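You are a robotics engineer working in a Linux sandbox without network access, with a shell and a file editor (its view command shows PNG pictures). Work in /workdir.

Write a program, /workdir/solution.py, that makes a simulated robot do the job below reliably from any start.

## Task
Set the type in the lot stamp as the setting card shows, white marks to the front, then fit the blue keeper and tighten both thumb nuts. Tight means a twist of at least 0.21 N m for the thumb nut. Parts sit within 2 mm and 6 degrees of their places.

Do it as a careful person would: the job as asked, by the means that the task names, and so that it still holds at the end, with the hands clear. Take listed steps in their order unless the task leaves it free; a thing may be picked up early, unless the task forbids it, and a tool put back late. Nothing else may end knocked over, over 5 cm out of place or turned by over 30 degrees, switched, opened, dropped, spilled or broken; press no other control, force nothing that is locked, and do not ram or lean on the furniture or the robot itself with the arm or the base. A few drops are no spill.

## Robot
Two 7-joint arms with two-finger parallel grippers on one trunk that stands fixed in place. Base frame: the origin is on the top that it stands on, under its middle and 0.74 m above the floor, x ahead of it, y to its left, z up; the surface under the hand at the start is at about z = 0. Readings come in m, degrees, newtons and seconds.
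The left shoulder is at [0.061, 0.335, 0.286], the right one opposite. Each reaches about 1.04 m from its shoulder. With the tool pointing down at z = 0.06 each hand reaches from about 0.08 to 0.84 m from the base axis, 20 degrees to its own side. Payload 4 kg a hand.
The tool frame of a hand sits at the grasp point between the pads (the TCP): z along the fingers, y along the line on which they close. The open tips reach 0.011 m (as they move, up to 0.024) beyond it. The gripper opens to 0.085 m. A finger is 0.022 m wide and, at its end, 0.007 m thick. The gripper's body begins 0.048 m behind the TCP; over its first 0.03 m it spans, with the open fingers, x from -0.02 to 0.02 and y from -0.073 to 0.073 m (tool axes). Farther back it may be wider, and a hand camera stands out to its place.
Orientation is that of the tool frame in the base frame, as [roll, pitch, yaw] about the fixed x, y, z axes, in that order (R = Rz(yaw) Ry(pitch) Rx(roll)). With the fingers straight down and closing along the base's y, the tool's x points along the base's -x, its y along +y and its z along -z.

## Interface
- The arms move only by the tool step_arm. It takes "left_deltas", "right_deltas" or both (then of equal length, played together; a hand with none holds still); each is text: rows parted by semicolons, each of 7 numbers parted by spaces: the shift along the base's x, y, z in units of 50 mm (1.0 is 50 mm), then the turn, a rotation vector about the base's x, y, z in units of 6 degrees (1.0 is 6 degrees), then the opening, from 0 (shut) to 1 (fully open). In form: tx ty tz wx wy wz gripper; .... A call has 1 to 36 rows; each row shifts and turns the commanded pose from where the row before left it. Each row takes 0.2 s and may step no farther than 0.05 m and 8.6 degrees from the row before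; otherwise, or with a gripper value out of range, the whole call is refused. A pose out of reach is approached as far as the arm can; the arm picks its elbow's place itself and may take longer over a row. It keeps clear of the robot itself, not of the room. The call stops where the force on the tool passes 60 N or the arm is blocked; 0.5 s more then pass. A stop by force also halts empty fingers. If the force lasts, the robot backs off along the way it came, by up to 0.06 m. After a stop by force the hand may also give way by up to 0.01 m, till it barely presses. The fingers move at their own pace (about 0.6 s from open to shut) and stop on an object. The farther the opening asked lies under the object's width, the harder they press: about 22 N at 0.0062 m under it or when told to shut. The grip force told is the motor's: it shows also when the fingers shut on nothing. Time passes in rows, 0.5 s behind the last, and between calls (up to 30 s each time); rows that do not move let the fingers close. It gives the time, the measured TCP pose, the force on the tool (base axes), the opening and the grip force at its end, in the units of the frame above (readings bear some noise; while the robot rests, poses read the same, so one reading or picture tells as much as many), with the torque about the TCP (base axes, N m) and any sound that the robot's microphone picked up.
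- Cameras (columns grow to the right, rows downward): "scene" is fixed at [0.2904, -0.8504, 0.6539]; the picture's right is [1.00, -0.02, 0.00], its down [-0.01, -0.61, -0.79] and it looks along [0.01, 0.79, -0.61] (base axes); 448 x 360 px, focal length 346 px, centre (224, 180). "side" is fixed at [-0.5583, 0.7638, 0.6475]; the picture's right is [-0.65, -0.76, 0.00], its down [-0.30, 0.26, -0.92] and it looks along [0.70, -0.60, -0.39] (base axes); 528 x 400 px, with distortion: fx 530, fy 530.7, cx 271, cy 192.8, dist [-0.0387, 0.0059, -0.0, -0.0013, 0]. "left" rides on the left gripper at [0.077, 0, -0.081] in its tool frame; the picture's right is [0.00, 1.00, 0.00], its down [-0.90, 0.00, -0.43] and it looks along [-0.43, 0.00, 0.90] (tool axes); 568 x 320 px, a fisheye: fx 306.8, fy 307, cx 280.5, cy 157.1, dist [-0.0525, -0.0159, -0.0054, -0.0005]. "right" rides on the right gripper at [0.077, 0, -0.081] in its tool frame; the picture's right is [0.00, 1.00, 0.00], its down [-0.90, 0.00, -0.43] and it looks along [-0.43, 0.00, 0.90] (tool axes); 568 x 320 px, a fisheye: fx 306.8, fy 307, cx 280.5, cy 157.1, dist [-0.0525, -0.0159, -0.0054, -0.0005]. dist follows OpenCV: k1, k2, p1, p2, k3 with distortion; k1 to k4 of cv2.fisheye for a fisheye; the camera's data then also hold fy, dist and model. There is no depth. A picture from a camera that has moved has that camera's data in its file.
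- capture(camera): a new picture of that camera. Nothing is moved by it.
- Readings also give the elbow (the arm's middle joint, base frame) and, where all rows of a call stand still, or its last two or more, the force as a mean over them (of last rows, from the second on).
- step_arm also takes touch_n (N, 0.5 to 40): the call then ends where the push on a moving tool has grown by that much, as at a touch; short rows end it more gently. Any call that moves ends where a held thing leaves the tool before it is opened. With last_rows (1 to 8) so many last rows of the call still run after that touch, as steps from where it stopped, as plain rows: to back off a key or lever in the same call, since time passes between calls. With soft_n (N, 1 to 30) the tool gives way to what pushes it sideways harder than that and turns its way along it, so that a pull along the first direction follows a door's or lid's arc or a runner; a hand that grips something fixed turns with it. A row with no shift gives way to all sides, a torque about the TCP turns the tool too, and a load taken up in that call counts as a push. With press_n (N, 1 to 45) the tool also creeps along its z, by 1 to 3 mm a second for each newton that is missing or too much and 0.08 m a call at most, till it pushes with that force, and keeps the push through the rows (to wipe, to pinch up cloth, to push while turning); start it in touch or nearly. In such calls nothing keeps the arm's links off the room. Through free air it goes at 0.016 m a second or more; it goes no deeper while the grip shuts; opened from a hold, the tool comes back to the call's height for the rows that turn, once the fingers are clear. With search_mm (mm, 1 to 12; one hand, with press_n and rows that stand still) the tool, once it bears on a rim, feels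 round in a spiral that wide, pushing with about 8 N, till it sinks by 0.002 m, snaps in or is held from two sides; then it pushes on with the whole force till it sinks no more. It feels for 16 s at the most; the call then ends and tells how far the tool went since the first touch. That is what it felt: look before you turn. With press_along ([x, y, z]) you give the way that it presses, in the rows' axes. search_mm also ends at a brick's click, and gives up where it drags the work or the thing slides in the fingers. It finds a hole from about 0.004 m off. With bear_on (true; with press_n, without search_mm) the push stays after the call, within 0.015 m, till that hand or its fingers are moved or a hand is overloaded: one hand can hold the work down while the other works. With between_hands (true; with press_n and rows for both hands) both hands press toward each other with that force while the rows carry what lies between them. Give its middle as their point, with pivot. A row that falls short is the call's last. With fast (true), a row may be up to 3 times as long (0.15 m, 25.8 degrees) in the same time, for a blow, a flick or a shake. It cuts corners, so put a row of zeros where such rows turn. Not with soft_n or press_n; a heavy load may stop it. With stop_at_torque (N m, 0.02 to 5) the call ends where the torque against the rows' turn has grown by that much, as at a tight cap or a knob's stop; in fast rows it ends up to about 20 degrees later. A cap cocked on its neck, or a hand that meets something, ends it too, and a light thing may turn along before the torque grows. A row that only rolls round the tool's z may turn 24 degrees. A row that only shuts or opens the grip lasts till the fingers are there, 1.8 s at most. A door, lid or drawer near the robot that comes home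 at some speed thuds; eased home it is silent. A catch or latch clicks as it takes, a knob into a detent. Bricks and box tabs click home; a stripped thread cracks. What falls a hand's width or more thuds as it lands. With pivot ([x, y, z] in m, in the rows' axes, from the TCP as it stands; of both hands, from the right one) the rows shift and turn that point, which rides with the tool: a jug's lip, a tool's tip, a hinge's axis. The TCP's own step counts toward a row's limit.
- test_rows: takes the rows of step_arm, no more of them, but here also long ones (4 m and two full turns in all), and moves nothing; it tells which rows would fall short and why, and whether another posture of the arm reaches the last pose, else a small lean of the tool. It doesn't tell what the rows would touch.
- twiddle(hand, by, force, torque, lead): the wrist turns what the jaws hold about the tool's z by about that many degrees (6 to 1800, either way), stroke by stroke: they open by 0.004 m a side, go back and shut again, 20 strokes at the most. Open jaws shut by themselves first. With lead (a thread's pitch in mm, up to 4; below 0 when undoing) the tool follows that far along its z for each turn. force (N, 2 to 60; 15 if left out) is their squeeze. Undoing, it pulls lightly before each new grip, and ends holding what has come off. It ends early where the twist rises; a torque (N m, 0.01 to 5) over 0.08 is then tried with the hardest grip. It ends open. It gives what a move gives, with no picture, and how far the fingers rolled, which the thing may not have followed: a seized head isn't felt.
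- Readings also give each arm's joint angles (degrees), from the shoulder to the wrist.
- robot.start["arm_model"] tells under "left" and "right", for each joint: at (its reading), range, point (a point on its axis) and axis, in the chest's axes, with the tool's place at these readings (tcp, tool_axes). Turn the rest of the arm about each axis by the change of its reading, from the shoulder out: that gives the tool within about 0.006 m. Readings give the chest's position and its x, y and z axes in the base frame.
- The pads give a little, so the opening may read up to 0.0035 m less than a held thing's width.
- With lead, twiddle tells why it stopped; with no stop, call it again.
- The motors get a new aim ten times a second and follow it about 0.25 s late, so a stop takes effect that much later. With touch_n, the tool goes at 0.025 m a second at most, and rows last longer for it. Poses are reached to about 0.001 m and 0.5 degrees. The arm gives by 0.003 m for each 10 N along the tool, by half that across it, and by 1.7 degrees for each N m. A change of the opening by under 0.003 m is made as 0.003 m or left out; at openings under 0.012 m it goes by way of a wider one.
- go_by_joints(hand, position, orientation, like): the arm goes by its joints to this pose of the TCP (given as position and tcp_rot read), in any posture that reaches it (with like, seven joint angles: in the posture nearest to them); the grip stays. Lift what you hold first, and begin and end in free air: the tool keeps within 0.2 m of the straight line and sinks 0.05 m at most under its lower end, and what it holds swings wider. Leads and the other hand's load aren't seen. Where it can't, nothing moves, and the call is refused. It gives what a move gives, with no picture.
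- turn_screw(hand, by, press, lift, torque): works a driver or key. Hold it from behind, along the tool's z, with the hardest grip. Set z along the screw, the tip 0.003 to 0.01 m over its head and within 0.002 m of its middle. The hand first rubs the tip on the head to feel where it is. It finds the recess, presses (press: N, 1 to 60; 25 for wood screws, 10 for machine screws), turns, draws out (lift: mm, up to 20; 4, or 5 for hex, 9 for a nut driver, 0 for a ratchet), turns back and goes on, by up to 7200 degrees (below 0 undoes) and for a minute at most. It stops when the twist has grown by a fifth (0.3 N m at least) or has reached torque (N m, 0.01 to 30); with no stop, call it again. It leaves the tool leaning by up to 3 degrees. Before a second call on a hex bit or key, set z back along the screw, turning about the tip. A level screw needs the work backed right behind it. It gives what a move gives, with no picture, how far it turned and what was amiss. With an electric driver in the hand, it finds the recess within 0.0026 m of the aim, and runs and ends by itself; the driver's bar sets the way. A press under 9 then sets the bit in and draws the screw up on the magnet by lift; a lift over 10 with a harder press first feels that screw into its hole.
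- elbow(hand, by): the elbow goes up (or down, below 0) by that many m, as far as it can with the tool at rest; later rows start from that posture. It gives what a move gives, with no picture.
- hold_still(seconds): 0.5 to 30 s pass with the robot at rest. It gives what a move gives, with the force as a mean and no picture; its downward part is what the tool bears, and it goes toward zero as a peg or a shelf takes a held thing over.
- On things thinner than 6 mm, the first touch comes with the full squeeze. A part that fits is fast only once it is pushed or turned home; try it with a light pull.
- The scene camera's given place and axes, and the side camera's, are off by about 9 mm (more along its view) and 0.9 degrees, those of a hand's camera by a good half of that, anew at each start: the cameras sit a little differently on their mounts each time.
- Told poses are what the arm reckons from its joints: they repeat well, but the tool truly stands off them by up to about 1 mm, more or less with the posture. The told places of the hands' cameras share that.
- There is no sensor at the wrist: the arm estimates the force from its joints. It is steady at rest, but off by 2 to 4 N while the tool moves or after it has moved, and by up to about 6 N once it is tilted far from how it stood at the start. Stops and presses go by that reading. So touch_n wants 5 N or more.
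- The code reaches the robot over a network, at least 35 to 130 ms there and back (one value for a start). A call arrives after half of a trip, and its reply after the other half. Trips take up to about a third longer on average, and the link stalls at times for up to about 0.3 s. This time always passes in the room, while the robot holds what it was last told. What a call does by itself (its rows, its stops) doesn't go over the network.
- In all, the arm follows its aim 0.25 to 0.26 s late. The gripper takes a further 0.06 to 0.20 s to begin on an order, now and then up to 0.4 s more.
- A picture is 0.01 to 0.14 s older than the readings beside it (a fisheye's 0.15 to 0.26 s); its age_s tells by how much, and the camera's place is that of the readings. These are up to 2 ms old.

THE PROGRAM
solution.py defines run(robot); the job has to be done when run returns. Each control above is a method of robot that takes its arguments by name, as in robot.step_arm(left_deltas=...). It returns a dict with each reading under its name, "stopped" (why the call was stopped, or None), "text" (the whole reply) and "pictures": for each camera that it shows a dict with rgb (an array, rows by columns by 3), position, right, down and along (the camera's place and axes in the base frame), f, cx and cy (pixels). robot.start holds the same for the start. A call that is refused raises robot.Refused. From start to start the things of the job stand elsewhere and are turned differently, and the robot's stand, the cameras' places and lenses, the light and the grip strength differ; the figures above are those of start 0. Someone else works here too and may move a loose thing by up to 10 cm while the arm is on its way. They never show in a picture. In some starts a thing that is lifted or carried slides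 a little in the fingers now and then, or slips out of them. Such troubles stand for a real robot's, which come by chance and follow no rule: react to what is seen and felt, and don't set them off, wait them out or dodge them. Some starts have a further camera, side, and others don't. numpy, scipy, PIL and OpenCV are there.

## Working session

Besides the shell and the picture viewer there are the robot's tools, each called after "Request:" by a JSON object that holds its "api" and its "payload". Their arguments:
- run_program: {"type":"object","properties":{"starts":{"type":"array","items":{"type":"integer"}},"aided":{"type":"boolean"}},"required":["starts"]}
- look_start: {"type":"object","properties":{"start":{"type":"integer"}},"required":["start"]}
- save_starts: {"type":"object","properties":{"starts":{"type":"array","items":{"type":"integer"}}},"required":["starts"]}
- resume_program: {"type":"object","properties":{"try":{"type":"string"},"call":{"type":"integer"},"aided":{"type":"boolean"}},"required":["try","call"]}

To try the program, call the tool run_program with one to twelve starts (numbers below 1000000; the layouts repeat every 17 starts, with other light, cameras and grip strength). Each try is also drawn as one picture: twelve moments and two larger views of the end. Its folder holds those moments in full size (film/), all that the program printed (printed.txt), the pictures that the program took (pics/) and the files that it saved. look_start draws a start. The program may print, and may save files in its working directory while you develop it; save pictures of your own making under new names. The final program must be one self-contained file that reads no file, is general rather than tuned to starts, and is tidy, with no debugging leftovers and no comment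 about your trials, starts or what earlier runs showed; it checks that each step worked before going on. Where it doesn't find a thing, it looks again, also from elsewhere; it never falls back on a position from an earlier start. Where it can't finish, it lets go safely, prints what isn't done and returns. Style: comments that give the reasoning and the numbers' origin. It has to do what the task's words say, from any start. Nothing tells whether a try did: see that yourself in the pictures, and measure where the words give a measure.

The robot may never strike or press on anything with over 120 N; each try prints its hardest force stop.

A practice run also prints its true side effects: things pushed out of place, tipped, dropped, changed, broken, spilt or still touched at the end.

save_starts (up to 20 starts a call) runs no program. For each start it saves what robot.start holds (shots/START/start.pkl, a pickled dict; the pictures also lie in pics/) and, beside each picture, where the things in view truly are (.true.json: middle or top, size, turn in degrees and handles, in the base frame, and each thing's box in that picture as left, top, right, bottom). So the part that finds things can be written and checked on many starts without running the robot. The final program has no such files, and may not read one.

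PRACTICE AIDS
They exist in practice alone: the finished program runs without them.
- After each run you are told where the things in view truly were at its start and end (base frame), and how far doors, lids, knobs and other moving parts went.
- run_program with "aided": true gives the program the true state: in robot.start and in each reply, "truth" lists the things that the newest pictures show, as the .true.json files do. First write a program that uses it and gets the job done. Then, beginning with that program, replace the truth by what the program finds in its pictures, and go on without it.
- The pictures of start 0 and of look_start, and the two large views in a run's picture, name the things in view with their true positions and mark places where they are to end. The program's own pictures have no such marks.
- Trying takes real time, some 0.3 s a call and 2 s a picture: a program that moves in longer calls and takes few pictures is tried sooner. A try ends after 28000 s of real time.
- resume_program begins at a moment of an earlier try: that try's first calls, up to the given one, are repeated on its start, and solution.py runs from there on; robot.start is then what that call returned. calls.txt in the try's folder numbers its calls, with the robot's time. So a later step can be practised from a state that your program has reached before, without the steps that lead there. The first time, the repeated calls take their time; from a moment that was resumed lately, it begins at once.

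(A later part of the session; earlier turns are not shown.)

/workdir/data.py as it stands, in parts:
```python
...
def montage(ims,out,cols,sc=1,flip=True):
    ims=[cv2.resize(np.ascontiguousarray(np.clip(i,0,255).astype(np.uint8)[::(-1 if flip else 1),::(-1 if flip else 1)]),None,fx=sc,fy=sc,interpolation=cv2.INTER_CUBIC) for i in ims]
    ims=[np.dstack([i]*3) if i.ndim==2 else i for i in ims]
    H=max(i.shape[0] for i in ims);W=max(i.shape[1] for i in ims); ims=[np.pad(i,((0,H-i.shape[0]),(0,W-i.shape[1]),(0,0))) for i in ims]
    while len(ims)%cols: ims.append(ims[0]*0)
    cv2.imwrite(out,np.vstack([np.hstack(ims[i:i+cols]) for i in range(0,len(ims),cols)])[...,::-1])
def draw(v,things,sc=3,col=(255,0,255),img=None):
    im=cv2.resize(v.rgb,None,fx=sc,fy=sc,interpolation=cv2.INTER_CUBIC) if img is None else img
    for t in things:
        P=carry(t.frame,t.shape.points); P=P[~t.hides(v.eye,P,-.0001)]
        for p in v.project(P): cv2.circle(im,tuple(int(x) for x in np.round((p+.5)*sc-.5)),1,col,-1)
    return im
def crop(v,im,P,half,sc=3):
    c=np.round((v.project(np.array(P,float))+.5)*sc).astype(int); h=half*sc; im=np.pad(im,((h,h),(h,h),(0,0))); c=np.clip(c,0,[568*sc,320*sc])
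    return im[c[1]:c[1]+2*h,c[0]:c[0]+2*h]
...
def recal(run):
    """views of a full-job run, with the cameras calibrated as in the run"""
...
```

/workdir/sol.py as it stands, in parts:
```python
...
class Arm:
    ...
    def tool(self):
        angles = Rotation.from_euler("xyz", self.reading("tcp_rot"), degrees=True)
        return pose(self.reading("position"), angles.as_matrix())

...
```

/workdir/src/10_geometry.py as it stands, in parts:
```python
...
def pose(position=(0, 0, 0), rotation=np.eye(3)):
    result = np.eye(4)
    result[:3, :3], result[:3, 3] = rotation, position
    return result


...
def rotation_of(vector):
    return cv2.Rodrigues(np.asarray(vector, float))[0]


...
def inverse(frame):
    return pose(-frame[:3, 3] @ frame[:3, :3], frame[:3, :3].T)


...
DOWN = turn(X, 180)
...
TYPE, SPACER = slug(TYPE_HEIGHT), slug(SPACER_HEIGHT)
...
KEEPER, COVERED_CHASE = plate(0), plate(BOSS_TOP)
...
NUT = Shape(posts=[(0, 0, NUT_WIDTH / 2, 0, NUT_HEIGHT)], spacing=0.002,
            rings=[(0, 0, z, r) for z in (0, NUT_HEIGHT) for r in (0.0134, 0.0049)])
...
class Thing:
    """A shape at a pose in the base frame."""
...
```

```bash
cd /workdir && cat src/70_job.py; cat ed.py dev/trace.py build.sh data.py
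```

```text
# --------------------------------------------------------------------------
# Keeping track of the parts
# --------------------------------------------------------------------------

def confirm(room, part, view, reaches, spread=loose(0.003, 0.003, yaw=4)):
    """Fit a resting part anew, in a view from close by; tells whether it is still there."""
    others = [thing for thing in room.obstacles
              if thing is not part and thing.distance(part.middle) < 0.15]
    frame, support = fit(part.shape, part.frame, [view], spread, reaches, others,
                         pose(part.middle))
    if support < 0.4 or likeness(part, frame, [view], others) < 0.5:
        return False
    part.frame = frame
    return True


def is_at(room, part, frame, spread=loose(0.003, 0.003, yaw=4), within=0.01):
    """Whether a new picture shows the part at about this frame; if so, that is noted."""
    sides = (FRONT, BACK) if part.shape is KEEPER else (RIGHT, FRONT, LEFT, BACK)
    view = observe(room, carry(frame, part.shape.middle), 0.2, sides, (0, 15, -15))
    last, part.frame = part.frame, frame
    if view and confirm(room, part, view, (6, 4, 2.5, 1.5), spread):
        if apart(part.frame, frame) < within:
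            room.note(part, part.frame)
            return True
    part.frame = last
    return False


def fit_chase(room, frame, view, others=()):
    """The chase's frame by a view, and its support."""
    _, shape, inside = room.chase_looks(frame)
    # Its edges lie close together, so several short searches are safer than a long one.
    fits = [fit(shape, levelled(frame) @ shift(x, y), [view], loose(0.003, 0.003, yaw=1.5),
                (3, 2, 1.5), [*others, *inside])
            for x, y in itertools.product((0, -0.002, 0.002), repeat=2)]
    return max(fits, key=lambda result: result[1])


def locate_chase(room):
    """From a close picture that has both its ends, which is given back. A look from higher up
    comes in between if the chase has gone far."""
    for distance in (0.24, 0.44, 0.27):
        point = carry(room.chase.frame, (0, 0, CHASE_TOP))
        view = observe(room, point, distance, (FRONT, BACK), (-15, 0, 15))
        if view is None:
            continue
        outline, guesses = room.chase_looks(room.chase.frame)[0], chase_guesses(room, [view])
        guesses += [fit(outline, frame, [view], loose(0.01, 0.01, yaw=3), (10, 6))[0]
                    for frame in guesses]
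        frame, support = max((fit_chase(room, guess, view) for guess in guesses),
                             key=lambda result: result[1])
        if support > 0.5:
            room.move_chase(frame)
            if distance < 0.3:
                return view
    raise Trouble("cannot find the chase again")


def find_front(room, piece):
    """Find which side of a standing piece of type is its front; tells whether its sign shows."""
    views = []
    for way in (0, 180):
        side = heading(inverse(room.chase.frame) @ piece.frame) + FRONT + way
        views += filter(None, [observe(room, piece.middle, 0.2, (side, side + 40, side - 40),
                                       (-25, -12, 0))])
    if views:
        confirm(room, piece, views[0], (6, 4, 2.5, 1.5))
    scores = [resemblance(piece.glyph, piece.frame @ turn(Z, way), views) for way in (0, 180)]
    piece.frame = piece.frame @ turn(Z, 180 * np.argmax(scores))
    piece.tumbled = max(scores) < 0.5
    return not piece.tumbled


def relocate(room, part):
    """Find a part that has been moved or dropped, searching outward from where it last was."""
    room.forget(part)
    room.overview, last, tried = [], pose(part.middle), []
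    shapes = (SPACER, NUT) if part.shape in (SPACER, NUT) else (part.shape,)

    def finder(views):
        # Two pictures are needed to tell how high a thing lies.
        leads = sightings(room, views, part.shape) if len(views) > 1 else []
        leads = [(strength - 0.25 * apart(place, last), place) for strength, place in leads
                 if all(apart(place, other) > 0.012 for other in tried)]
        # A new picture costs less than a close look at a faint lead.
        for _, place in sorted(leads, key=lambda lead: -lead[0])[:2]:
            tried.append(place)
            found = study(room, shapes, place)
            if found and found.shape is part.shape:
                return found
        return None

    x, y, _ = carry(inverse(room.chase.frame), part.middle)
    stations = [(x - 0.05, y - 0.03), (x + 0.05, y + 0.03)]
    stations += sorted(STATIONS, key=lambda station: np.hypot(station[0] - x, station[1] - y))
    room.note(part, search(room, f"the {part.name} again", finder, stations).frame)
    part.tumbled, part.set_aside = part.shape is TYPE, False


# --------------------------------------------------------------------------
# Taking and setting parts
# --------------------------------------------------------------------------

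TOUCH = 6.0     # N; the force reading drifts by up to 4 N on the move
HOME = 10.0     # N with which a part is pushed to the end of its way
STUCK = 15.0    # N: a pull that no loose part needs
LEAD = 0.00125  # of the studs' M8 thread
TIGHT = 0.35    # N m: well over the 0.21 asked for, and under the 0.45 at which the pads slip

# A part's final frame in the chase's, and the heights at which its underside meets the rim
# of its seat and at which it comes to rest there; a nut has its thread still to go from that.
Seat = collections.namedtuple("Seat", "name frame rim rest")
SEATS = ([Seat(f"pocket {number}", shift(x, 0, POCKET_FLOOR), CHASE_TOP, POCKET_FLOOR)
          for number, x in enumerate(POCKETS, 1)]
         + [Seat("the keeper", shift(z=BOSS_TOP), STUD_TOP, BOSS_TOP)]
         + [Seat(f"the {side} thumb nut", shift(x, 0, KEEPER_TOP), STUD_TOP, 0.062)
            for side, x in zip(("left", "right"), STUDS)])


def reach_round(move):
    """Bring the open jaws down round the part."""
    arm, part, (grasp, width) = move.arm, move.part, move.grasp
    arm.grip = width + SLACK
    arm.travel(overhead(move.pick), [move.pick])
    if not confirm(arm.room, part, arm.look(), (6, 4, 2.5, 1.5)):
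        raise Trouble(f"the {part.name} is not in its place")
    pick = part.frame @ grasp
    tips = carry(pick, [(x, 0, tip_reach(width)) for x in (-PAD_HALF, PAD_HALF)])
    arm.go([drawn_back(pick, part.shape.span(part.frame)[1] - tips[:, 2].min() + 0.006)])
    if arm.feel([pick], TOUCH, 0.003):
        raise Trouble(f"the fingers met something at the {part.name}")
    # Seen between the fingers, the part's place is free of the arm's own error.
    confirm(arm.room, part, arm.look(), (3, 2, 1.5))


def lift(move):
    """Grip the part that is between the jaws, and lift it clear."""
    arm, part, (grasp, width) = move.arm, move.part, move.grasp
    offset, spin = difference(inverse(grasp), inverse(arm.tool) @ part.frame)
    arm.set_grip(0.0)
    # The pads' give makes the opening read up to 3.5 mm short.
    if not -0.0035 < arm.opening - width < 0.0018:
        raise Trouble(f"the fingers did not close on the {part.name}")
    # The jaws centre the part and square it to themselves; the rest stays as it was.
    arm.load, arm.hold = part, advance(inverse(grasp), offset * (1, 0, 1), spin * (0, 1, 0))
    arm.load_width, arm.load_origin = arm.opening, part.frame
    arm.room.forget(part)
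    if arm.feel([drawn_back(arm.aim, 0.015)], STUCK, 0.004):
        raise Trouble(f"the {part.name} does not come free")
    check_grip(arm)
    arm.go([overhead(arm.aim)], stride=0.015)
    check_grip(arm)


def check_grip(arm):
    # The nut's knurl alone makes a difference of 1.2 mm.
    if abs(arm.opening - arm.load_width) > 0.0015:
        raise Trouble(f"the {arm.load.name} has slipped")


def sight_load(arm, view):
    """Measure where the held part sits in the fingers."""
    room, part = arm.room, arm.load
    check_grip(arm)
    expected, others = view.tool @ arm.hold, [room.chase, *room.fitted]
    pads = view.tool @ shift(z=tip_reach(arm.opening) - 0.005)
    frame, support = fit(part.shape, expected, [view], loose(0.001, 0.0005, 0, 0, 0.5, 0.5),
                         (3, 2, 1.5), others, pads)
    # In one slanting view a slide downward looks much like a shift along the pads. But parts
    # slide the way their weight pulls, so a marked change is taken for that.
    if apart(frame, expected) > 0.001 or support < 0.6:
        slid, merit = max((fit(part.shape, shift(z=-slide) @ expected, [view],
                               loose(0.0001, 0.0005, 0.002, 0, 2, 0.5), (3, 2, 1.5), others, pads)
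                           for slide in np.arange(0, 0.011, 0.002)), key=lambda result: result[1])
        if merit > support - 0.05 and slid[2, 3] < expected[2, 3]:
            frame = slid
    arm.hold = inverse(view.tool) @ frame
    if likeness(part, frame, [view], others) < 0.4 or lean(frame) > 6:
        raise Trouble(f"the {part.name} has shifted in the fingers")


def sight_seat(arm, view, seat):
    """Measure the chase in the picture that shows the held part too: that takes out the arm's
    own error. Under the keeper too little of it shows, and a nut has only its stud to go by."""
    room, part = arm.room, arm.load
    if part.shape is NUT:
        offset = find_stud(view, room.chase.frame @ levelled(seat.frame))
        frame = None if offset is None else pose(offset) @ room.chase.frame
    elif part.shape is KEEPER:
        frame = room.chase.frame
    else:
        held = Thing(part.shape, view.tool @ arm.hold)
        frame, support = fit_chase(room, room.chase.frame, view, [held])
        frame = frame if support > 0.4 else None
    if frame is None:
        raise Trouble("the chase is not in its place")
    room.move_chase(frame)


def wiggle(arm, radius):
    """Press lightly while going out to a small circle, twice round it and back in."""
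    count = np.arange(25)
    size = np.minimum(1, np.minimum(count / 8, (24 - count) / 3))
    angle = count * np.pi / 4
    # The hand also turns to and fro, by what moves the keeper's holes half that far.
    path = np.column_stack([np.cos(angle), np.sin(angle), np.zeros((25, 3)),
                            np.sin(0.6 * angle) / (2 * STUDS[1])]) * radius * size[:, None]
    arm.play([*np.diff(path, axis=0), *np.zeros((4, 6))], press_n=8, press_along=[0, 0, -1])


def insert(move, seat):
    """Bring the held part down into its seat."""
    arm, part, room = move.arm, move.part, move.arm.room
    final = inverse(room.chase.frame) @ move.goal

    def target(level):
        return room.chase.frame @ at_height(final, level) @ inverse(arm.hold)

    def is_in():
        check_grip(arm)
        return (arm.tool @ arm.hold)[2, 3] - room.chase.frame[2, 3] < (seat.rim + seat.rest) / 2

    arm.travel(overhead(move.place), [move.place])
    view = arm.look()
    sight_load(arm, view)
    sight_seat(arm, view, seat)
    for radius in (0.0014, 0.0028):
        arm.go([target(seat.rim + 0.004)], stride=0.01)
        view = arm.look()
        sight_load(arm, view)
        if part.shape is not NUT:    # which now hides its stud
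            sight_seat(arm, view, seat)
        arm.feel([target(seat.rim + 0.002), target(seat.rest - 0.005)], HOME)
        if is_in():
            return
        wiggle(arm, radius)
        if is_in():
            arm.feel([shift(z=-0.012) @ arm.tool], HOME)
            return
    raise Trouble(f"the {part.name} does not go into its place")


def let_go(arm, frame):
    arm.room.note(arm.load, frame)
    arm.load = None


def release(arm, frame):
    """Open the jaws and draw them up off the part, which should then rest at frame."""
    let_go(arm, frame)
    arm.set_grip(min(arm.load_width + SLACK + 0.002, FULL_OPENING))
    arm.go([drawn_back(arm.aim, 0.03)], stride=0.008)


def put_down(arm, goal):
    """Put the held part on the bench. It may hang lower in the fingers than is known, by up
    to the 25 mm that the pads cover, so it is carried that much higher and lowered by feel."""
    place = goal @ inverse(arm.hold)
    arm.go([drawn_back(arm.aim, max(LOW + 0.025 - arm.aim[2, 3], 0))], stride=0.015)
    arm.travel(drawn_back(overhead(place), 0.025), [place])
    arm.go([drawn_back(place, 0.025)], stride=0.015)
    arm.feel([drawn_back(place, -0.004)], TOUCH)
    release(arm, goal)


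def tighten(arm, nut):
    """Run the nut that is between the jaws down its stud, and make it tight."""
    room, firm = arm.room, 0
    home = room.chase.frame[2, 3] + KEEPER_TOP
    for _ in range(10):
        # The hand follows the lead even if the pads slip, so it is sent little too far.
        turns = max(nut.frame[2, 3] - home, 0) / LEAD
        reply = arm.call("twiddle", by=45 if firm else min(360 * turns + 240, 900),
                         lead=1000 * LEAD, torque=TIGHT if firm else TIGHT - 0.05)
        arm.grip = arm.opening
        if not confirm(room, nut, arm.look(), (8, 5, 3, 1.5), loose(0.0003, 0.0003, 0.005)):
            raise Trouble("the nut is not on its stud")
        if nut.frame[2, 3] > home + 0.0015:
            if reply["stopped"]:
                raise Trouble("the nut binds before it is down")
        elif reply["stopped"] or firm:
            # The torque's reading chatters, so the first stop is followed by two firm twists.
            firm += 1
            if firm == 3:
                arm.go([drawn_back(arm.aim, 0.03)], stride=0.008)
                return
        if not firm:
            grip_point = (nut.frame @ setting_grasps(NUT)[0].tool)[:3, 3]
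            arm.go([pointing_down(grip_point, arm.aim)], stride=0.003)
    raise Trouble("the nut does not get tight")


def free_hand(arm):
    """Put down whatever the hand still holds, and get clear of the bench."""
    room, part = arm.room, arm.load
    if part is not None:
        part.frame = arm.tool @ arm.hold
        # Jaws that have lost their hold take a moment to shut.
        arm.load = None
        arm.set_grip(0.0)
        arm.load = part if arm.opening > 0.006 else None
    if arm.load is None:
        if arm.grip == 0:
            arm.set_grip(min(arm.opening + SLACK, FULL_OPENING))
    elif norm((part.frame - arm.load_origin)[:3, 3]) < 0.02:
        # It has barely left its place, and goes back there.
        arm.feel([drawn_back(arm.aim, -0.02)], TOUCH)
        release(arm, arm.load_origin)
    else:
        arm.go([overhead(arm.aim, 0)], stride=0.01, strict=False)
        part.frame = arm.tool @ arm.hold
        grasp = Grasp(inverse(arm.hold), arm.opening)
        # An upright part is stood on the bench; any other gets back the attitude that it had.
        stance = on_bench(part.shape, np.eye(4) if lean(part.frame) < 10 else arm.load_origin)
        move = cheapest([Move(arm, part, grasp, spot @ stance, rank / 20)
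                         for rank, spot in enumerate(free_spots(room, part))], held=True)
        if move is None:
            raise Trouble(f"there is no place to put the {part.name} down")
        put_down(arm, move.goal)
    arm.go([overhead(arm.aim, 0)], stride=0.01, strict=False)


# --------------------------------------------------------------------------
# The job
# --------------------------------------------------------------------------

def next_move(room, part, seat):
    """The best move towards its seat for a part, and whether it leads straight there."""
    direct = direct_move(room, part, room.chase.frame @ seat.frame)
    move = direct or detour(room, part)
    if move is None:
        raise Trouble(f"there is no way to take the {part.name}")
    return move, direct is not None


def advance_part(room, part, seat):
    """Make one move with a part; tells whether it is then fitted."""
    if part.shape is KEEPER:
        locate_chase(room)
    if part.tumbled and lean(part.frame) < 10 and not find_front(room, part):
        relocate(room, part)
    move, direct = next_move(room, part, seat)
    arm, on_stud = move.arm, direct and apart(part.frame, move.goal) < 0.003 and part.shape is NUT
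    # Should this grasp fail, the next try is made with another.
    arm.dead_ends.append(move.pick)
    reach_round(move)
    arm.dead_ends.pop()
    if on_stud:
        tighten(arm, part)
        return True
    lift(move)
    if not direct:
        put_down(arm, move.goal)
        part.set_aside = True
        return False
    insert(move, seat)
    if part.shape is NUT:
        let_go(arm, room.chase.frame @ at_height(seat.frame, seat.rest))
        tighten(arm, part)
        return True
    release(arm, room.chase.frame @ seat.frame)
    if not confirm(room, part, arm.look(), (3, 2, 1.5), loose(0.0005, 0.0005, yaw=0.5)):
        raise Trouble(f"the {part.name} is not in its seat")
    return True


def recover(room, part, seat, origin):
    """After a failure: free the hand and find the part; tells whether it is in its seat."""
    for _ in range(2):
        # A part that has slipped once may well fall while it is being put down.
        try:
            free_hand(room.worker)
            break
        except Trouble as trouble:
            print(f"While freeing the hand: {trouble}.")
    else:
        raise Trouble("the hand cannot be freed")
    locate_chase(room)
    goal = room.chase.frame @ seat.frame
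    if apart(part.frame, goal) < 0.03:
        if part.shape is not NUT and is_at(room, part, goal, within=0.002):
            return True
        # A nut may be anywhere on its thread, and has still to be tightened.
        heights = (0.002, 0.006) if part.shape is NUT else ()
        if any(is_at(room, part, shift(z=z) @ goal, loose(0.0005, 0.0005, 0.004), 0.002)
               for z in heights):
            return False
    last = part.frame if part in room.things else origin
    if not (apart(part.frame, last) < 0.03 and is_at(room, part, last)):
        relocate(room, part)
    return False


def install(room, part, seat):
    """Get a part into its seat, by way of the bench if it needs a new grasp."""
    for arm in room.arms:
        arm.dead_ends = []
    for _ in range(12):
        origin = part.frame
        try:
            fitted = advance_part(room, part, seat)
        except Trouble as trouble:
            print(f"Trying again for {seat.name}: {trouble}.")
            fitted = recover(room, part, seat, origin)
        if fitted:
            room.fitted[part] = seat.frame
            room.move_chase(room.chase.frame)
            return
    raise Trouble(f"the {part.name} could not be fitted")


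def check_row(room):
    """Every piece must show its sign and its white mark the right way round."""
    views = [locate_chase(room)]
    for part, seat in zip(room.fitted, SEATS):
        for last_look in (False, True):
            right, wrong = (likeness(part, part.frame @ turn(Z, way), views, [room.chase])
                            for way in (0, 180))
            if right > max(0.4, wrong - 0.1):
                break
            if last_look:
                raise Trouble(f"{seat.name} does not show what the card asks for")
            views += filter(None, [observe(room, part.middle, 0.17, (FRONT,), (-25, -12, 0))])


def run(robot):
    room = Room(robot)
    try:
        for part, seat in zip(survey(room), SEATS):
            if part.shape is KEEPER:
                check_row(room)
            install(room, part, seat)
        print("The stamp is set, the keeper is on and both nuts are tight.")
    except Trouble as trouble:
        left = ", ".join(seat.name for seat in SEATS[len(room.fitted):])
        print(f"Stopped, because {trouble}. Not done: {left}.")
    for arm in room.arms:
        try:
            free_hand(arm)
            arm.go([at_height(arm.aim, max(arm.aim[2, 3], 0.18))], strict=False)
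        except Trouble as trouble:
            print(f"The {arm.name} hand is not clear: {trouble}.")
def sub(path,a,b,n=1):
    s=open(path).read(); assert s.count(a)>=1,(path,a); open(path,'w').write(s.replace(a,b) if n==0 else s.replace(a,b,n))
def cut(path,a,b,new):
    s=open(path).read(); i=s.index(a); j=len(s) if b is None else s.index(b,i+1); open(path,'w').write(s[:i]+new+s[j:])
G,V,A,R,S,P,J=['src/'+x+'.py' for x in('10_geometry','20_vision','30_arm','40_room','50_survey','60_grasp','70_job')]

import time as _time
_R=[None]
def _t(): return '%6.1f #%d'%(_R[0].readings['time'],_R[0].robot.n)
def _c(F):
    F=inverse(_R[0].chase.frame)@F; return '(%.1f %.1f %.1f|%.1f %.1f)'%(*(F[:3,3]*1000),heading(F),lean(F))
def _six(F): return '(%.1f %.1f %.1f|%.1f %.1f %.1f)'%(*(F[:3,3]*1000),*np.degrees(difference(np.eye(4),F)[1]))
def _nm(s): return [k for k,v in globals().items() if v is s and k.isupper()][0]
_F=open('trace.txt','w')
def _p(*a): print(*a,file=_F,flush=True)
_print=print
def print(*a,**k):
    _print(*a,**k)
    if 'file' not in k and _R[0]: _p(_t(),'>>>',*a)
def _wrap(name,show,owner=None):
    f=getattr(owner,name) if owner else globals()[name]
    def g(*a,**k):
        try: r=f(*a,**k)
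        except Trouble as e: _p(_t(),name,'TROUBLE',e); raise
        s=show(r,*a,**k)
        if s is not None: _p(_t(),name,s)
        return r
    if owner: setattr(owner,name,g)
    else: globals()[name]=g
_L={}
def _keep(key,i=None):
    def show(r,*a,**k): _L.setdefault(key,[]).append(r if i is None else r[i]); del _L[key][:-4]
    return show
def _last(key): v=_L.pop(key,[]); return key+' '+' '.join('%.2f'%x for x in v)
_wrap('fit',_keep('sup',1)); _wrap('likeness',_keep('like'))
_wrap('find_chase',lambda r,room:(room.chase.frame[:2,3].round(3),round(heading(room.chase.frame))))
_wrap('calibrate',lambda r,arm,c,v,*o:'%s n=%d sup %.2f %s'%(arm.name,len(v),r[1],(arm.mount_error[:3,3]*1000).round(1)))
_wrap('recognise',lambda r,sh,p,v,*a:(_L.clear(),'%s n=%d cov %.2f sup %.2f %s'%(_nm(r[0].shape),len(v),r[1],r[2],_c(r[0].frame)) if r[0] else 'None')[1])
_wrap('sightings',lambda r,room,v,sh:'n=%d '%len(v)+' '.join('%.2f(%.0f %.0f %.0f)'%(s,*(inverse(room.chase.frame)@p)[:3,3]*1000) for s,p in r[:5]) if room.fitted or len(v)!=4 or not any(t.shape in(SPACER,NUT) for t in room.things) else None)
_wrap('find_stud',lambda r,v,top:'None' if r is None else (r@top[:3,:3]*1000).round(1))
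_wrap('look_down',lambda r,room,p,*a:carry(inverse(room.chase.frame),p).round(2))
_wrap('find_keeper',lambda r,*a:_c(r))
_wrap('confirm',lambda r,room,p,*a:'%s %s %s %s'%(r,_c(p.frame),_last('sup'),_last('like')))
_wrap('sight_load',lambda r,arm,*a:'%s hold %s %s %s'%(_c(arm.tool@arm.hold),_six(DOWN@arm.hold),_last('sup'),_last('like')))
_wrap('sight_seat',lambda r,arm,*a:'%s chase %s'%(_last('sup'),(*(_R[0].chase.frame[:2,3]*1000).round(1).tolist(),round(float(heading(_R[0].chase.frame)),2))))
_wrap('lift',lambda r,move:'hold %s w %.1f'%(_six(DOWN@move.arm.hold),move.arm.opening*1000))
_wrap('locate_chase',lambda r,room:'%s %s'%(_last('sup'),(*(_R[0].chase.frame[:2,3]*1000).round(1).tolist(),round(float(heading(_R[0].chase.frame)),2))))
_wrap('next_move',lambda r,room,part,seat:'== %s %s %s %d/%d %s'%(seat.name,part.name,r[0].arm.name,round(slant(r[0].pick)),round(slant(r[0].place)),'' if r[1] else 'DETOUR') if _R[0].fitted or seat is SEATS[0] or not r[1] or r[0].arm is not room.worker else None)
_wrap('insert',lambda r,move,seat:'%s F %s'%(_c(move.arm.tool@move.arm.hold),move.arm.reading('force')))
_wrap('wiggle',lambda r,arm,R:'%s %s'%(R,_c(arm.tool@arm.hold)))
for _n in('reach_round','put_down','tighten','free_hand','relocate','install','check_row','find_front','recover'): _wrap(_n,lambda r,*a,_n=_n,**k:None if _n in('reach_round','install') else r or '')
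_wrap('call',lambda r,arm,c,**k:'%s %s %s %s'%(arm.name,c,(k['by'],k['torque'],r.get('fingers rolled'),arm.reading('position')) if c=='twiddle' else '',r['stopped'] or ''),Arm)
_lsa=linear_sum_assignment
def linear_sum_assignment(S,maximize):
    a,b=_lsa(S,maximize=maximize); tot=S[a,b].sum(); m=[]
    for i,j in zip(a,b):
        S2=S.copy(); S2[i,j]=-9; x,y=_lsa(S2,maximize=True); m.append(tot-S2[x,y].sum())
    _p(_t(),'scores',S[a,b].round(2),'margins',np.round(m,2)); return a,b
_Room=Room
def Room(robot):
    _R[0]=_Room(_Log(robot)); return _R[0]
def _seat_name(p):
    x,y=carry(inverse(_R[0].chase.frame),p.frame[:3,3])[:2]
    try: return ('KPR??'[round((x-.216)/.042)] if x>0 else ('12345' if y<-.03 else '7CFGJ')[round((x+.384)/.042)])
    except IndexError: return '?'
_wrap('survey',lambda r,room:''.join('_' if p.shape is SPACER else _seat_name(p)+('' if p.frame[:3,0]@room.chase.frame[:3,0]>0 else '!') for p in r[:12]))
#!/bin/bash
cd /workdir; cat src/*.py > solution.py
if [ -n "$1" ]; then cat dev/log.py "$@" >> solution.py; fi
cat src/*.py > sol.py
python3 -c "import ast;ast.parse(open('solution.py').read())"
import lg,lay,numpy as np,cv2
from sol import *
class R: 
    class Refused(Exception): pass
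def views(d):
    L=lg.load(d); r=R(); r.start=L[0][2]; room=Room(r); out=[]; arms={a.name:a for a in room.arms}; T={}
    for i,(n,k,rep) in enumerate(L):
        if n=='tag':
            if k['tag']: out[-1].tag=k['tag']
            continue
        if isinstance(rep,str): continue
        if n=='capture':
            a=arms[k['camera']]; v=View(rep['pictures'][a.name],a,a.opening); v.tag='first'; v.truth=rep.get('truth'); v.call=i; out.append(v)
        elif n!='test_rows': room.readings.update(rep)
    return room,out
def montage(ims,out,cols,sc=1,flip=True):
    ims=[cv2.resize(np.ascontiguousarray(np.clip(i,0,255).astype(np.uint8)[::(-1 if flip else 1),::(-1 if flip else 1)]),None,fx=sc,fy=sc,interpolation=cv2.INTER_CUBIC) for i in ims]
    ims=[np.dstack([i]*3) if i.ndim==2 else i for i in ims]
    H=max(i.shape[0] for i in ims);W=max(i.shape[1] for i in ims); ims=[np.pad(i,((0,H-i.shape[0]),(0,W-i.shape[1]),(0,0))) for i in ims]
    while len(ims)%cols: ims.append(ims[0]*0)
    cv2.imwrite(out,np.vstack([np.hstack(ims[i:i+cols]) for i in range(0,len(ims),cols)])[...,::-1])
def draw(v,things,sc=3,col=(255,0,255),img=None):
    im=cv2.resize(v.rgb,None,fx=sc,fy=sc,interpolation=cv2.INTER_CUBIC) if img is None else img
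    for t in things:
        P=carry(t.frame,t.shape.points); P=P[~t.hides(v.eye,P,-.0001)]
        for p in v.project(P): cv2.circle(im,tuple(int(x) for x in np.round((p+.5)*sc-.5)),1,col,-1)
    return im
def crop(v,im,P,half,sc=3):
    c=np.round((v.project(np.array(P,float))+.5)*sc).astype(int); h=half*sc; im=np.pad(im,((h,h),(h,h),(0,0))); c=np.clip(c,0,[568*sc,320*sc])
    return im[c[1]:c[1]+2*h,c[0]:c[0]+2*h]
def calibrated(n,run='010',show=False):
    room,V=views(f'runs/{run}_start{n}'); T=lay.truths(n); C=lay.chase_of(T)
    a=[v for v in V if v.tag=='cal'][0].arm; W=[v for v in V if v.arm is a and v.tag in('cal','survey')]
    F,sup=calibrate(a,C,W); a.mount_doubt=.002
    if show: print(n,a.name,len(W),'sup %.2f'%sup,'chase',(inverse(C)@F)[:3,3].round(4)*1000,round(heading(inverse(C)@F),2),'mount',(a.mount_error[:3,3]*1000).round(1),np.degrees(difference(np.eye(4),a.mount_error)[1]).round(2))
    room.chase=Thing(CHASE,F); return room,V,T,F
def cal(run):
    """views of a full-job run with the cameras calibrated on the true chase"""
    room,V=views('runs/'+run); n=int(run.split('start')[1])%17; T=lay.truths(n); C=lay.chase_of(T); F=C
    for a in room.arms[::1 if n!=10 else -1]:
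        P=carry(C,(0,0,.03)); W=[v for v in V if v.arm is a and v.opening>.08 and v.call<260 and v.sees(carry(C,[(x,0,.03) for x in(-.1,0,.1)])).sum()>=2 and norm(v.eye-P)<.48][:8]
        if len(W)>=3:
            F,sup=calibrate(a,C,W,[]); a.mount_doubt=.0012
            for v in V:
                if v.arm is a: v.clear=v.clear_pixels()
    room.chase=Thing(CHASE,F); return room,V,F
def at(V,c): return min(V,key=lambda v:abs(v.call-c))
import functools
@functools.cache
def recal(run):
    """views of a full-job run, with the cameras calibrated as in the run"""
    room,V=views('runs/'+run); n=int(run.split('start')[1])%17; C=lay.chase_of(lay.truths(n)); F=None
    for l in open(f'runs/{run}/trace.txt'):
        if ' calibrate ' not in l: continue
        c,name,k=int(l.split('#')[1].split()[0]),l.split()[3],int(l.split('n=')[1].split()[0])
        a=[x for x in room.arms if x.name==name][0]; W=[v for v in V if v.arm is a and v.call<=c+1][-k:]
        G,sup=calibrate(a,C,W); a.mount_doubt=.0012; F=G if F is None else F
    for v in V: v.clear=v.clear_pixels()
    room.chase=Thing(CHASE,F); return room,V,F
```

```bash
cd /workdir && cat t14.py t13.py; ls runs | tail -20; python3 t14.py 031_start0 031_start11 030_start16 2>&1 | tail -30; cat runs/031_start0/trace.txt | tail -60
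```

```text
import sys; from data import *
ims=[]
for run in sys.argv[1:]:
    room,V,F=recal(run); L=open(f'runs/{run}/trace.txt').read().split('\n'); x=None
    for i,l in enumerate(L):
        if 'sight' in l and 'sup' in l and ('|' in l) and abs(abs(float(l.split('(')[1].split()[0]))-122)<6 and float(l.split('(')[1].split()[2].split('|')[0])>85:
            c=int(l.split('#')[1].split()[0]); v=at(V,c); x=np.sign(float(l.split('(')[1].split()[0]))*.122
            top=F@shift(x,0,STUD_TOP); fr=F@shift(x); s=find_stud(v,fr); nb=np.clip(1-(v.tint/BLUE).real,0,1).astype(np.float32); cv=lambda f:match(STUD_END,f,lattice((0,0),.007,.00025,[0]),[v],[nb]).max()*1000; print(run,c,None if s is None else (s@F[:3,:3]*1000).round(1),round(cv(fr),1),[round(cv(fr@shift(a,b)),1) for a,b in((0,.014),(0,-.014),(.016,0),(-.016,0))])
            ims.append(straighten(v,top,.05,.05))
montage(ims,'m.png',5,1.1,False)
import sys,re; from data import *
def side(frame,view):
    face=frame@shift(0,-SHANK[1]/2,0.019)@turn(X,90); ray=view.eye-face[:3,3]; sq=ray@face[:3,2]/norm(ray)
    if sq<.2 or not view.sees(carry(face,.005*np.array([X,-X,Y,-Y]))).all(): return None
    L=straighten(view,face,.009,.010,image=view.light)
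    return sq,norm(ray),np.diff(np.percentile(L,(10,95)))[0],straighten(view,face,.02,.03)
ims=[]
for run,calls,fr in [('031_start3',(207,216),flat(.2015,-.0796,180)),('031_start3',(275,292),flat(.0547,.0495,1.4))]+[(r,(45,95),shift(x,y,.008)) for r in('031_start0','031_start11','029_start8') for x,y in((-.384,-.08),(.3,.03))]:
    room,V,F=recal(run)
    for v in V:
        if calls[0]<=v.call<=calls[1] and norm(v.eye-(F@fr)[:3,3])<.3:
            for way in(0,180):
                r=side(F@fr@turn(Z,way),v)
                if r: print(run,v.call,way,np.round(r[:3],2)); ims.append(r[3])
montage(ims,'m.png',12,1,False)
027_start1
027_start2
027_start3
028_start0
028_start2
029_start5
029_start6
029_start7
029_start8
030_start1
030_start10
030_start11
030_start16
031_start0
031_start1
031_start11
031_start3
032_start0
033_start0
034_start0
031_start0 617 None 5.0 [np.float64(0.5), np.float64(0.0), np.float64(1.0), np.float64(2.6)]
031_start0 671 None 4.8 [np.float64(1.1), np.float64(-0.0), np.float64(0.7), np.float64(2.5)]
031_start11 684 None 4.8 [np.float64(-0.1), np.float64(0.0), np.float64(1.2), np.float64(2.0)]
031_start11 745 None 4.7 [np.float64(-0.0), np.float64(-0.0), np.float64(0.9), np.float64(2.4)]
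1061.0 #626 call left twiddle (900, 0.3, 900.0, [0.3743, 0.0916, 0.0872]) 
1062.2 #628 confirm True (-121.6 0.2 54.5|0.1 0.1) sup 1.00 like 1.00
1104.8 #630 call left twiddle (np.float64(380.35708721738115), 0.3, 380.0, [0.3741, 0.0918, 0.0848]) 
1105.9 #632 confirm True (-121.7 -0.1 53.9|0.1 0.1) sup 0.79 like 1.00
1164.5 #634 call left twiddle (240.0, 0.3, 240.0, [0.3733, 0.0914, 0.0864]) 
1165.6 #636 confirm True (-122.1 -0.1 53.9|0.1 0.1) sup 0.77 like 1.00
1189.1 #638 call left twiddle (240.0, 0.3, 240.0, [0.3742, 0.0918, 0.0866]) 
1190.2 #640 confirm True (-122.1 0.1 53.8|0.1 0.1) sup 1.00 like 1.00
1222.8 #642 call left twiddle (240.0, 0.3, 240.0, [0.3747, 0.0927, 0.086]) 
1223.9 #644 confirm True (-122.4 -0.2 53.2|0.1 0.1) sup 0.91 like 1.00
1253.8 #646 call left twiddle (240.0, 0.3, 152.0, [0.3741, 0.0917, 0.0846]) the twist at the wrist rose to the torque asked for
1255.0 #648 confirm True (-122.4 -0.2 53.5|0.1 0.1) sup 0.91 like 1.00
1262.3 #649 call left twiddle (45, 0.35, 45.0, [0.3746, 0.0919, 0.0847]) 
1263.4 #651 confirm True (-122.5 -0.2 53.7|0.1 0.1) sup 0.88 like 1.00
1270.1 #652 call left twiddle (45, 0.35, 45.0, [0.3744, 0.0916, 0.0849]) 
1271.2 #654 confirm True (-122.4 -0.1 53.7|0.1 0.1) sup 0.91 like 1.00
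1272.7 #655 tighten 
1272.7 #655 next_move == the right thumb nut thumb nut left 0/0 
1282.4 #660 confirm True (209.3 -93.3 0.0|87.9 0.0) sup 0.96 like 1.00
1286.5 #664 confirm True (209.6 -93.6 0.0|83.0 0.0) sup 1.00 like 1.00
1291.0 #667 lift hold (-0.4 -0.0 -31.2|0.0 0.3 -0.0) w 27.6
1296.6 #671 sight_load (121.3 -1.0 93.8|0.3 0.4) hold (-0.8 -0.3 -31.2|-0.0 0.2 0.0) sup 0.81 like 1.00
1296.6 #671 find_stud [ 5.  -0.5  0. ]
1296.6 #671 sight_seat sup  chase (374.0, -35.1, -90.02)
1298.9 #674 sight_load (122.1 -0.2 69.8|0.4 0.4) hold (-0.7 -0.4 -31.2|-0.0 0.1 0.0) sup 0.88 like 1.00
1300.9 #675 insert (125.1 0.6 63.6|0.3 0.4) F [0.9, 0.7, 8.9]
1362.7 #676 call left twiddle (900, 0.3, 880.0, [0.3736, -0.1527, 0.0919]) 
1363.9 #678 confirm False (125.1 0.6 63.6|0.3 0.4) sup 0.21 like 
1363.9 #678 tighten TROUBLE the nut is not on its stud
1363.9 #678 >>> Trying again for the right thumb nut: the nut is not on its stud.
1365.3 #679 free_hand 
1370.7 #683 locate_chase sup 0.96 0.96 0.96 0.96 (374.5, -28.8, -90.23)
1377.3 #687 confirm True (122.3 0.6 56.3|-0.0 0.0) sup 0.96 like 1.00
1377.3 #687 recover 
1377.3 #687 next_move == the right thumb nut thumb nut left 0/0 
1380.3 #691 confirm True (121.8 0.2 56.3|0.3 0.0) sup 0.84 like 1.00
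1384.0 #695 confirm True (121.6 0.2 56.3|0.3 0.0) sup 0.81 like 1.00
1446.2 #696 call left twiddle (900, 0.3, 880.0, [0.3746, -0.153, 0.0863]) 
1447.3 #698 confirm True (121.7 0.0 57.4|0.3 0.0) sup 0.77 like 1.00
1511.5 #700 call left twiddle (900, 0.3, 579.0, [0.3744, -0.1518, 0.0875]) the twist at the wrist rose to the torque asked for
1512.6 #702 confirm False (121.7 0.0 57.4|0.3 0.0) sup 0.23 like 
1512.6 #702 tighten TROUBLE the nut is not on its stud
1512.6 #702 >>> Trying again for the right thumb nut: the nut is not on its stud.
1514.0 #703 free_hand 
1520.6 #707 locate_chase sup 0.94 0.94 0.93 0.93 (374.6, -28.9, -90.18)
1527.3 #711 confirm True (122.4 0.3 52.8|0.0 0.0) sup 0.84 like 1.00
1527.3 #711 recover 
1527.3 #711 next_move == the right thumb nut thumb nut left 0/0 
1530.3 #715 confirm True (122.5 0.5 52.8|-0.0 0.0) sup 0.81 like 1.00
1534.0 #719 confirm True (122.2 0.4 52.8|-0.0 0.0) sup 0.95 like 1.00
1571.0 #720 call left twiddle (240.0, 0.3, 145.0, [0.3747, -0.1522, 0.0849]) the twist at the wrist rose to the torque asked for
1572.2 #722 confirm True (122.5 0.3 54.5|-0.0 0.0) sup 0.95 like 1.00
1585.7 #723 call left twiddle (45, 0.35, 45.0, [0.3742, -0.152, 0.0852]) 
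1586.9 #725 confirm True (122.7 0.3 53.9|-0.0 0.0) sup 0.91 like 1.00
1593.6 #726 call left twiddle (45, 0.35, 45.0, [0.3746, -0.1517, 0.0851]) 
1594.7 #728 confirm True (122.8 0.5 53.8|-0.0 0.0) sup 0.98 like 1.00
1596.2 #729 tighten 
1596.2 #729 >>> The stamp is set, the keeper is on and both nuts are tight.
1596.9 #730 free_hand 
1598.8 #732 free_hand 
```

```bash
cd /workdir && grep -h "twiddle" runs/0*/trace.txt | sed 's/.*\])//' | sort | uniq -c; grep -n ">>>" runs/031*/trace.txt; grep -h sight_load runs/031_start3/trace.txt; sed -n '/#4[12][0-9] /p' runs/031_start0/trace.txt
```

```text
     30  
     26  the twist at the wrist rose to the torque asked for
runs/031_start0/trace.txt:42: 276.0 #183 >>> Trying again for pocket 3: the piece of type has slipped.
runs/031_start0/trace.txt:50: 298.5 #200 >>> Trying again for pocket 3: the piece of type is not in its place.
runs/031_start0/trace.txt:58: 315.7 #214 >>> Trying again for pocket 3: the piece of type is not in its place.
runs/031_start0/trace.txt:66: 332.5 #227 >>> Trying again for pocket 3: the piece of type is not in its place.
runs/031_start0/trace.txt:74: 358.1 #242 >>> Trying again for pocket 3: the piece of type is not in its place.
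runs/031_start0/trace.txt:148: 639.0 #429 >>> Trying again for pocket 8: the piece of type has shifted in the fingers.
runs/031_start0/trace.txt:258:1363.9 #678 >>> Trying again for the right thumb nut: the nut is not on its stud.
runs/031_start0/trace.txt:271:1512.6 #702 >>> Trying again for the right thumb nut: the nut is not on its stud.
runs/031_start0/trace.txt:286:1596.2 #729 >>> The stamp is set, the keeper is on and both nuts are tight.
runs/031_start1/trace.txt:53: 387.6 #243 >>> Trying again for pocket 3: the piece of type has slipped.
runs/031_start1/trace.txt:116: 664.1 #413 >>> Trying again for pocket 7: the piece of type has slipped out of the fingers.
runs/031_start1/trace.txt:183: 997.5 #644 >>> Stopped, because the piece of type could not be fitted. Not done: pocket 7, pocket 8, pocket 9, pocket 10, pocket 11, pocket 12, the keeper, the left thumb nut, the right thumb nut.
runs/031_start11/trace.txt:39: 343.6 #191 >>> Trying again for pocket 2: the piece of type has slipped out of the fingers.
runs/031_start11/trace.txt:69: 511.4 #289 >>> Trying again for pocket 2: the piece of type has shifted in the fingers.
runs/031_start11/trace.txt:208:1007.4 #637 >>> Trying again for the left thumb nut: the fingers did not close on the thumb nut.
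runs/031_start11/trace.txt:266:1586.0 #767 >>> The stamp is set, the keeper is on and both nuts are tight.
runs/031_start3/trace.txt:30: 228.7 #150 >>> Trying again for pocket 2: the piece of type has slipped out of the fingers.
runs/031_start3/trace.txt:64: 442.3 #256 >>> Trying again for pocket 3: the piece of type has slipped out of the fingers.
runs/031_start3/trace.txt:166: 817.7 #508 >>> Trying again for pocket 11: the piece of type has slipped out of the fingers.
runs/031_start3/trace.txt:218:2423.5 #1557 >>> Stopped, because cannot find the piece of type again. Not done: pocket 11, pocket 12, the keeper, the left thumb nut, the right thumb nut.
 205.0 #131 sight_load (-95.0 -0.5 86.0|-0.3 2.1) hold (-7.4 -0.5 -39.4|0.0 10.0 -0.2) sup 0.29 0.29 0.34 0.43 like 0.75
 207.9 #134 sight_load (-93.6 -0.2 37.2|-0.5 0.3) hold (-7.4 -0.6 -39.4|0.0 10.0 -0.3) sup 0.80 like 0.72
 413.9 #235 sight_load (-77.1 -0.2 85.1|0.1 1.2) hold (-3.9 -0.2 -39.8|-0.0 1.2 0.0) sup 0.38 0.31 0.37 0.34 like 0.81
 416.9 #238 sight_load (-76.0 0.2 37.1|0.2 0.2) hold (-4.3 -0.2 -39.9|-0.0 0.9 0.1) sup 0.62 like 0.88
 565.8 #325 sight_load (-60.1 -0.5 83.9|0.2 1.3) hold (-2.9 -0.3 -40.5|-0.0 1.2 -0.0) sup 0.76 0.34 0.32 0.45 like 0.81
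 568.7 #328 sight_load (-60.8 -0.3 37.0|0.1 0.1) hold (-3.2 -0.2 -40.5|0.0 1.0 -0.0) sup 0.66 like 0.87
 594.2 #348 sight_load (-42.4 -0.4 86.2|0.1 0.3) hold (-2.8 -0.3 -39.0|-0.0 0.3 0.0) sup 0.36 0.35 0.39 0.33 like 0.70
 597.1 #351 sight_load (-40.7 0.2 35.3|0.1 3.9) hold (-1.2 -0.2 -40.4|-0.0 -3.9 0.0) sup 0.46 0.32 0.34 0.36 like 0.86
 638.0 #373 sight_load (-25.2 0.0 83.0|0.1 0.3) hold (0.4 -0.1 -42.7|0.0 -8.2 0.0) sup 0.82 0.33 0.38 0.17 like 1.00
 640.9 #376 sight_load (-25.7 -0.4 36.9|0.2 0.3) hold (-0.1 -0.1 -42.7|0.0 -7.7 0.2) sup 0.76 like 1.00
 667.2 #396 sight_load (-9.3 -0.1 85.8|0.2 0.3) hold (-3.4 -0.3 -40.0|-0.0 0.2 0.0) sup 0.68 like 0.81
 670.1 #399 sight_load (-9.1 0.2 36.3|-0.3 0.7) hold (-3.6 -0.1 -41.1|0.0 0.8 -0.0) sup 0.55 0.57 0.50 0.45 like 0.88
 696.4 #419 sight_load (9.2 -0.4 86.9|0.0 0.1) hold (-2.6 -0.0 -38.7|0.0 -0.0 -0.1) sup 0.68 like 0.72
 699.5 #422 sight_load (8.3 0.1 37.2|0.1 0.4) hold (-3.2 -0.2 -38.7|-0.0 0.4 -0.1) sup 0.81 like 0.82
 725.7 #442 sight_load (25.4 0.2 86.0|0.1 0.2) hold (-3.1 -0.3 -38.7|-0.0 0.2 -0.1) sup 0.70 like 0.80
 728.6 #445 sight_load (25.8 0.9 36.7|-0.1 0.4) hold (-3.4 -0.0 -38.7|0.0 0.4 -0.2) sup 0.53 0.40 0.31 0.31 like 0.88
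 756.4 #465 sight_load (42.4 -0.2 86.5|-0.0 0.3) hold (-3.2 -0.2 -38.8|0.0 0.3 -0.1) sup 0.64 like 0.74
 759.3 #468 sight_load (43.7 -0.7 35.1|-0.0 2.8) hold (-2.0 -0.1 -40.4|0.0 -2.8 -0.1) sup 0.42 0.45 0.43 0.32 like 0.83
 793.0 #489 sight_load (58.5 0.5 87.1|0.2 0.6) hold (-3.2 -0.1 -38.6|0.0 0.6 -0.1) sup 0.87 like 1.00
 795.9 #492 sight_load (59.7 0.0 37.0|-0.2 0.2) hold (-3.2 -0.1 -38.6|-0.0 0.9 -0.1) sup 0.79 like 1.00
 617.4 #411 confirm True (8.6 0.2 20.0|0.0 0.0) sup 0.43 like 0.83
 617.4 #411 next_move == pocket 8 piece of type right 0/0 
 621.3 #415 confirm True (-215.8 -79.7 8.0|1.6 0.0) sup 0.68 like 0.72
 626.2 #419 confirm True (-215.6 -80.3 8.0|0.4 0.0) sup 0.67 like 0.81
 630.7 #422 lift hold (-2.9 -0.0 -39.4|0.0 -0.3 0.0) w 19.9
 636.1 #426 sight_load (25.1 0.3 85.4|0.1 0.6) hold (-2.8 -0.5 -40.0|0.0 -0.5 0.0) sup 0.38 0.15 0.14 0.15 like 0.73
 636.1 #426 sight_seat sup 0.82 0.73 0.74 0.73 chase (376.1, -29.1, -89.95)
 639.0 #429 sight_load TROUBLE the piece of type has shifted in the fingers
 639.0 #429 insert TROUBLE the piece of type has shifted in the fingers
 639.0 #429 >>> Trying again for pocket 8: the piece of type has shifted in the fingers.
```

```bash
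cd /workdir && cat > t15.py <<'EOF'
import sys,re,pickle; from data import *
def cases(run):
    room,V,F=recal(run); out=[]; hold=None; name=None; n=0
    for l in open(f'runs/{run}/trace.txt'):
        w=l.split()
        if ' next_move ' in l: name=l
        if ' lift hold' in l:
            a=[float(x) for x in re.findall(r'-?\d+\.\d+',l.split('hold')[1])]
            hold=inverse(DOWN)@pose(np.array(a[:3])/1000,rotation_of(np.radians(a[3:6])))
        if ' sight_load ' in l:
            c=int(l.split('#')[1].split()[0]); v=at(V,c)
            sh=SPACER if 'spacer' in name else NUT if 'nut' in name else KEEPER if 'keeper' in name else TYPE
            out.append((run,c,v,sh,hold,F,l))
    return out
if __name__=='__main__':
    ims=[]
    for run,cs in (('031_start3',(131,134,235,348,351,468)),('031_start0',(426,429))):
        for r,c,v,sh,hold,F,l in cases(run):
            if c in cs:
                t=Thing(sh,v.tool@hold); im=draw(v,[t],4); ims.append(crop(v,im,t.middle,45,4))
    montage(ims,'m.png',4,1)
EOF
python3 t15.py
```

```text
(no output)
```

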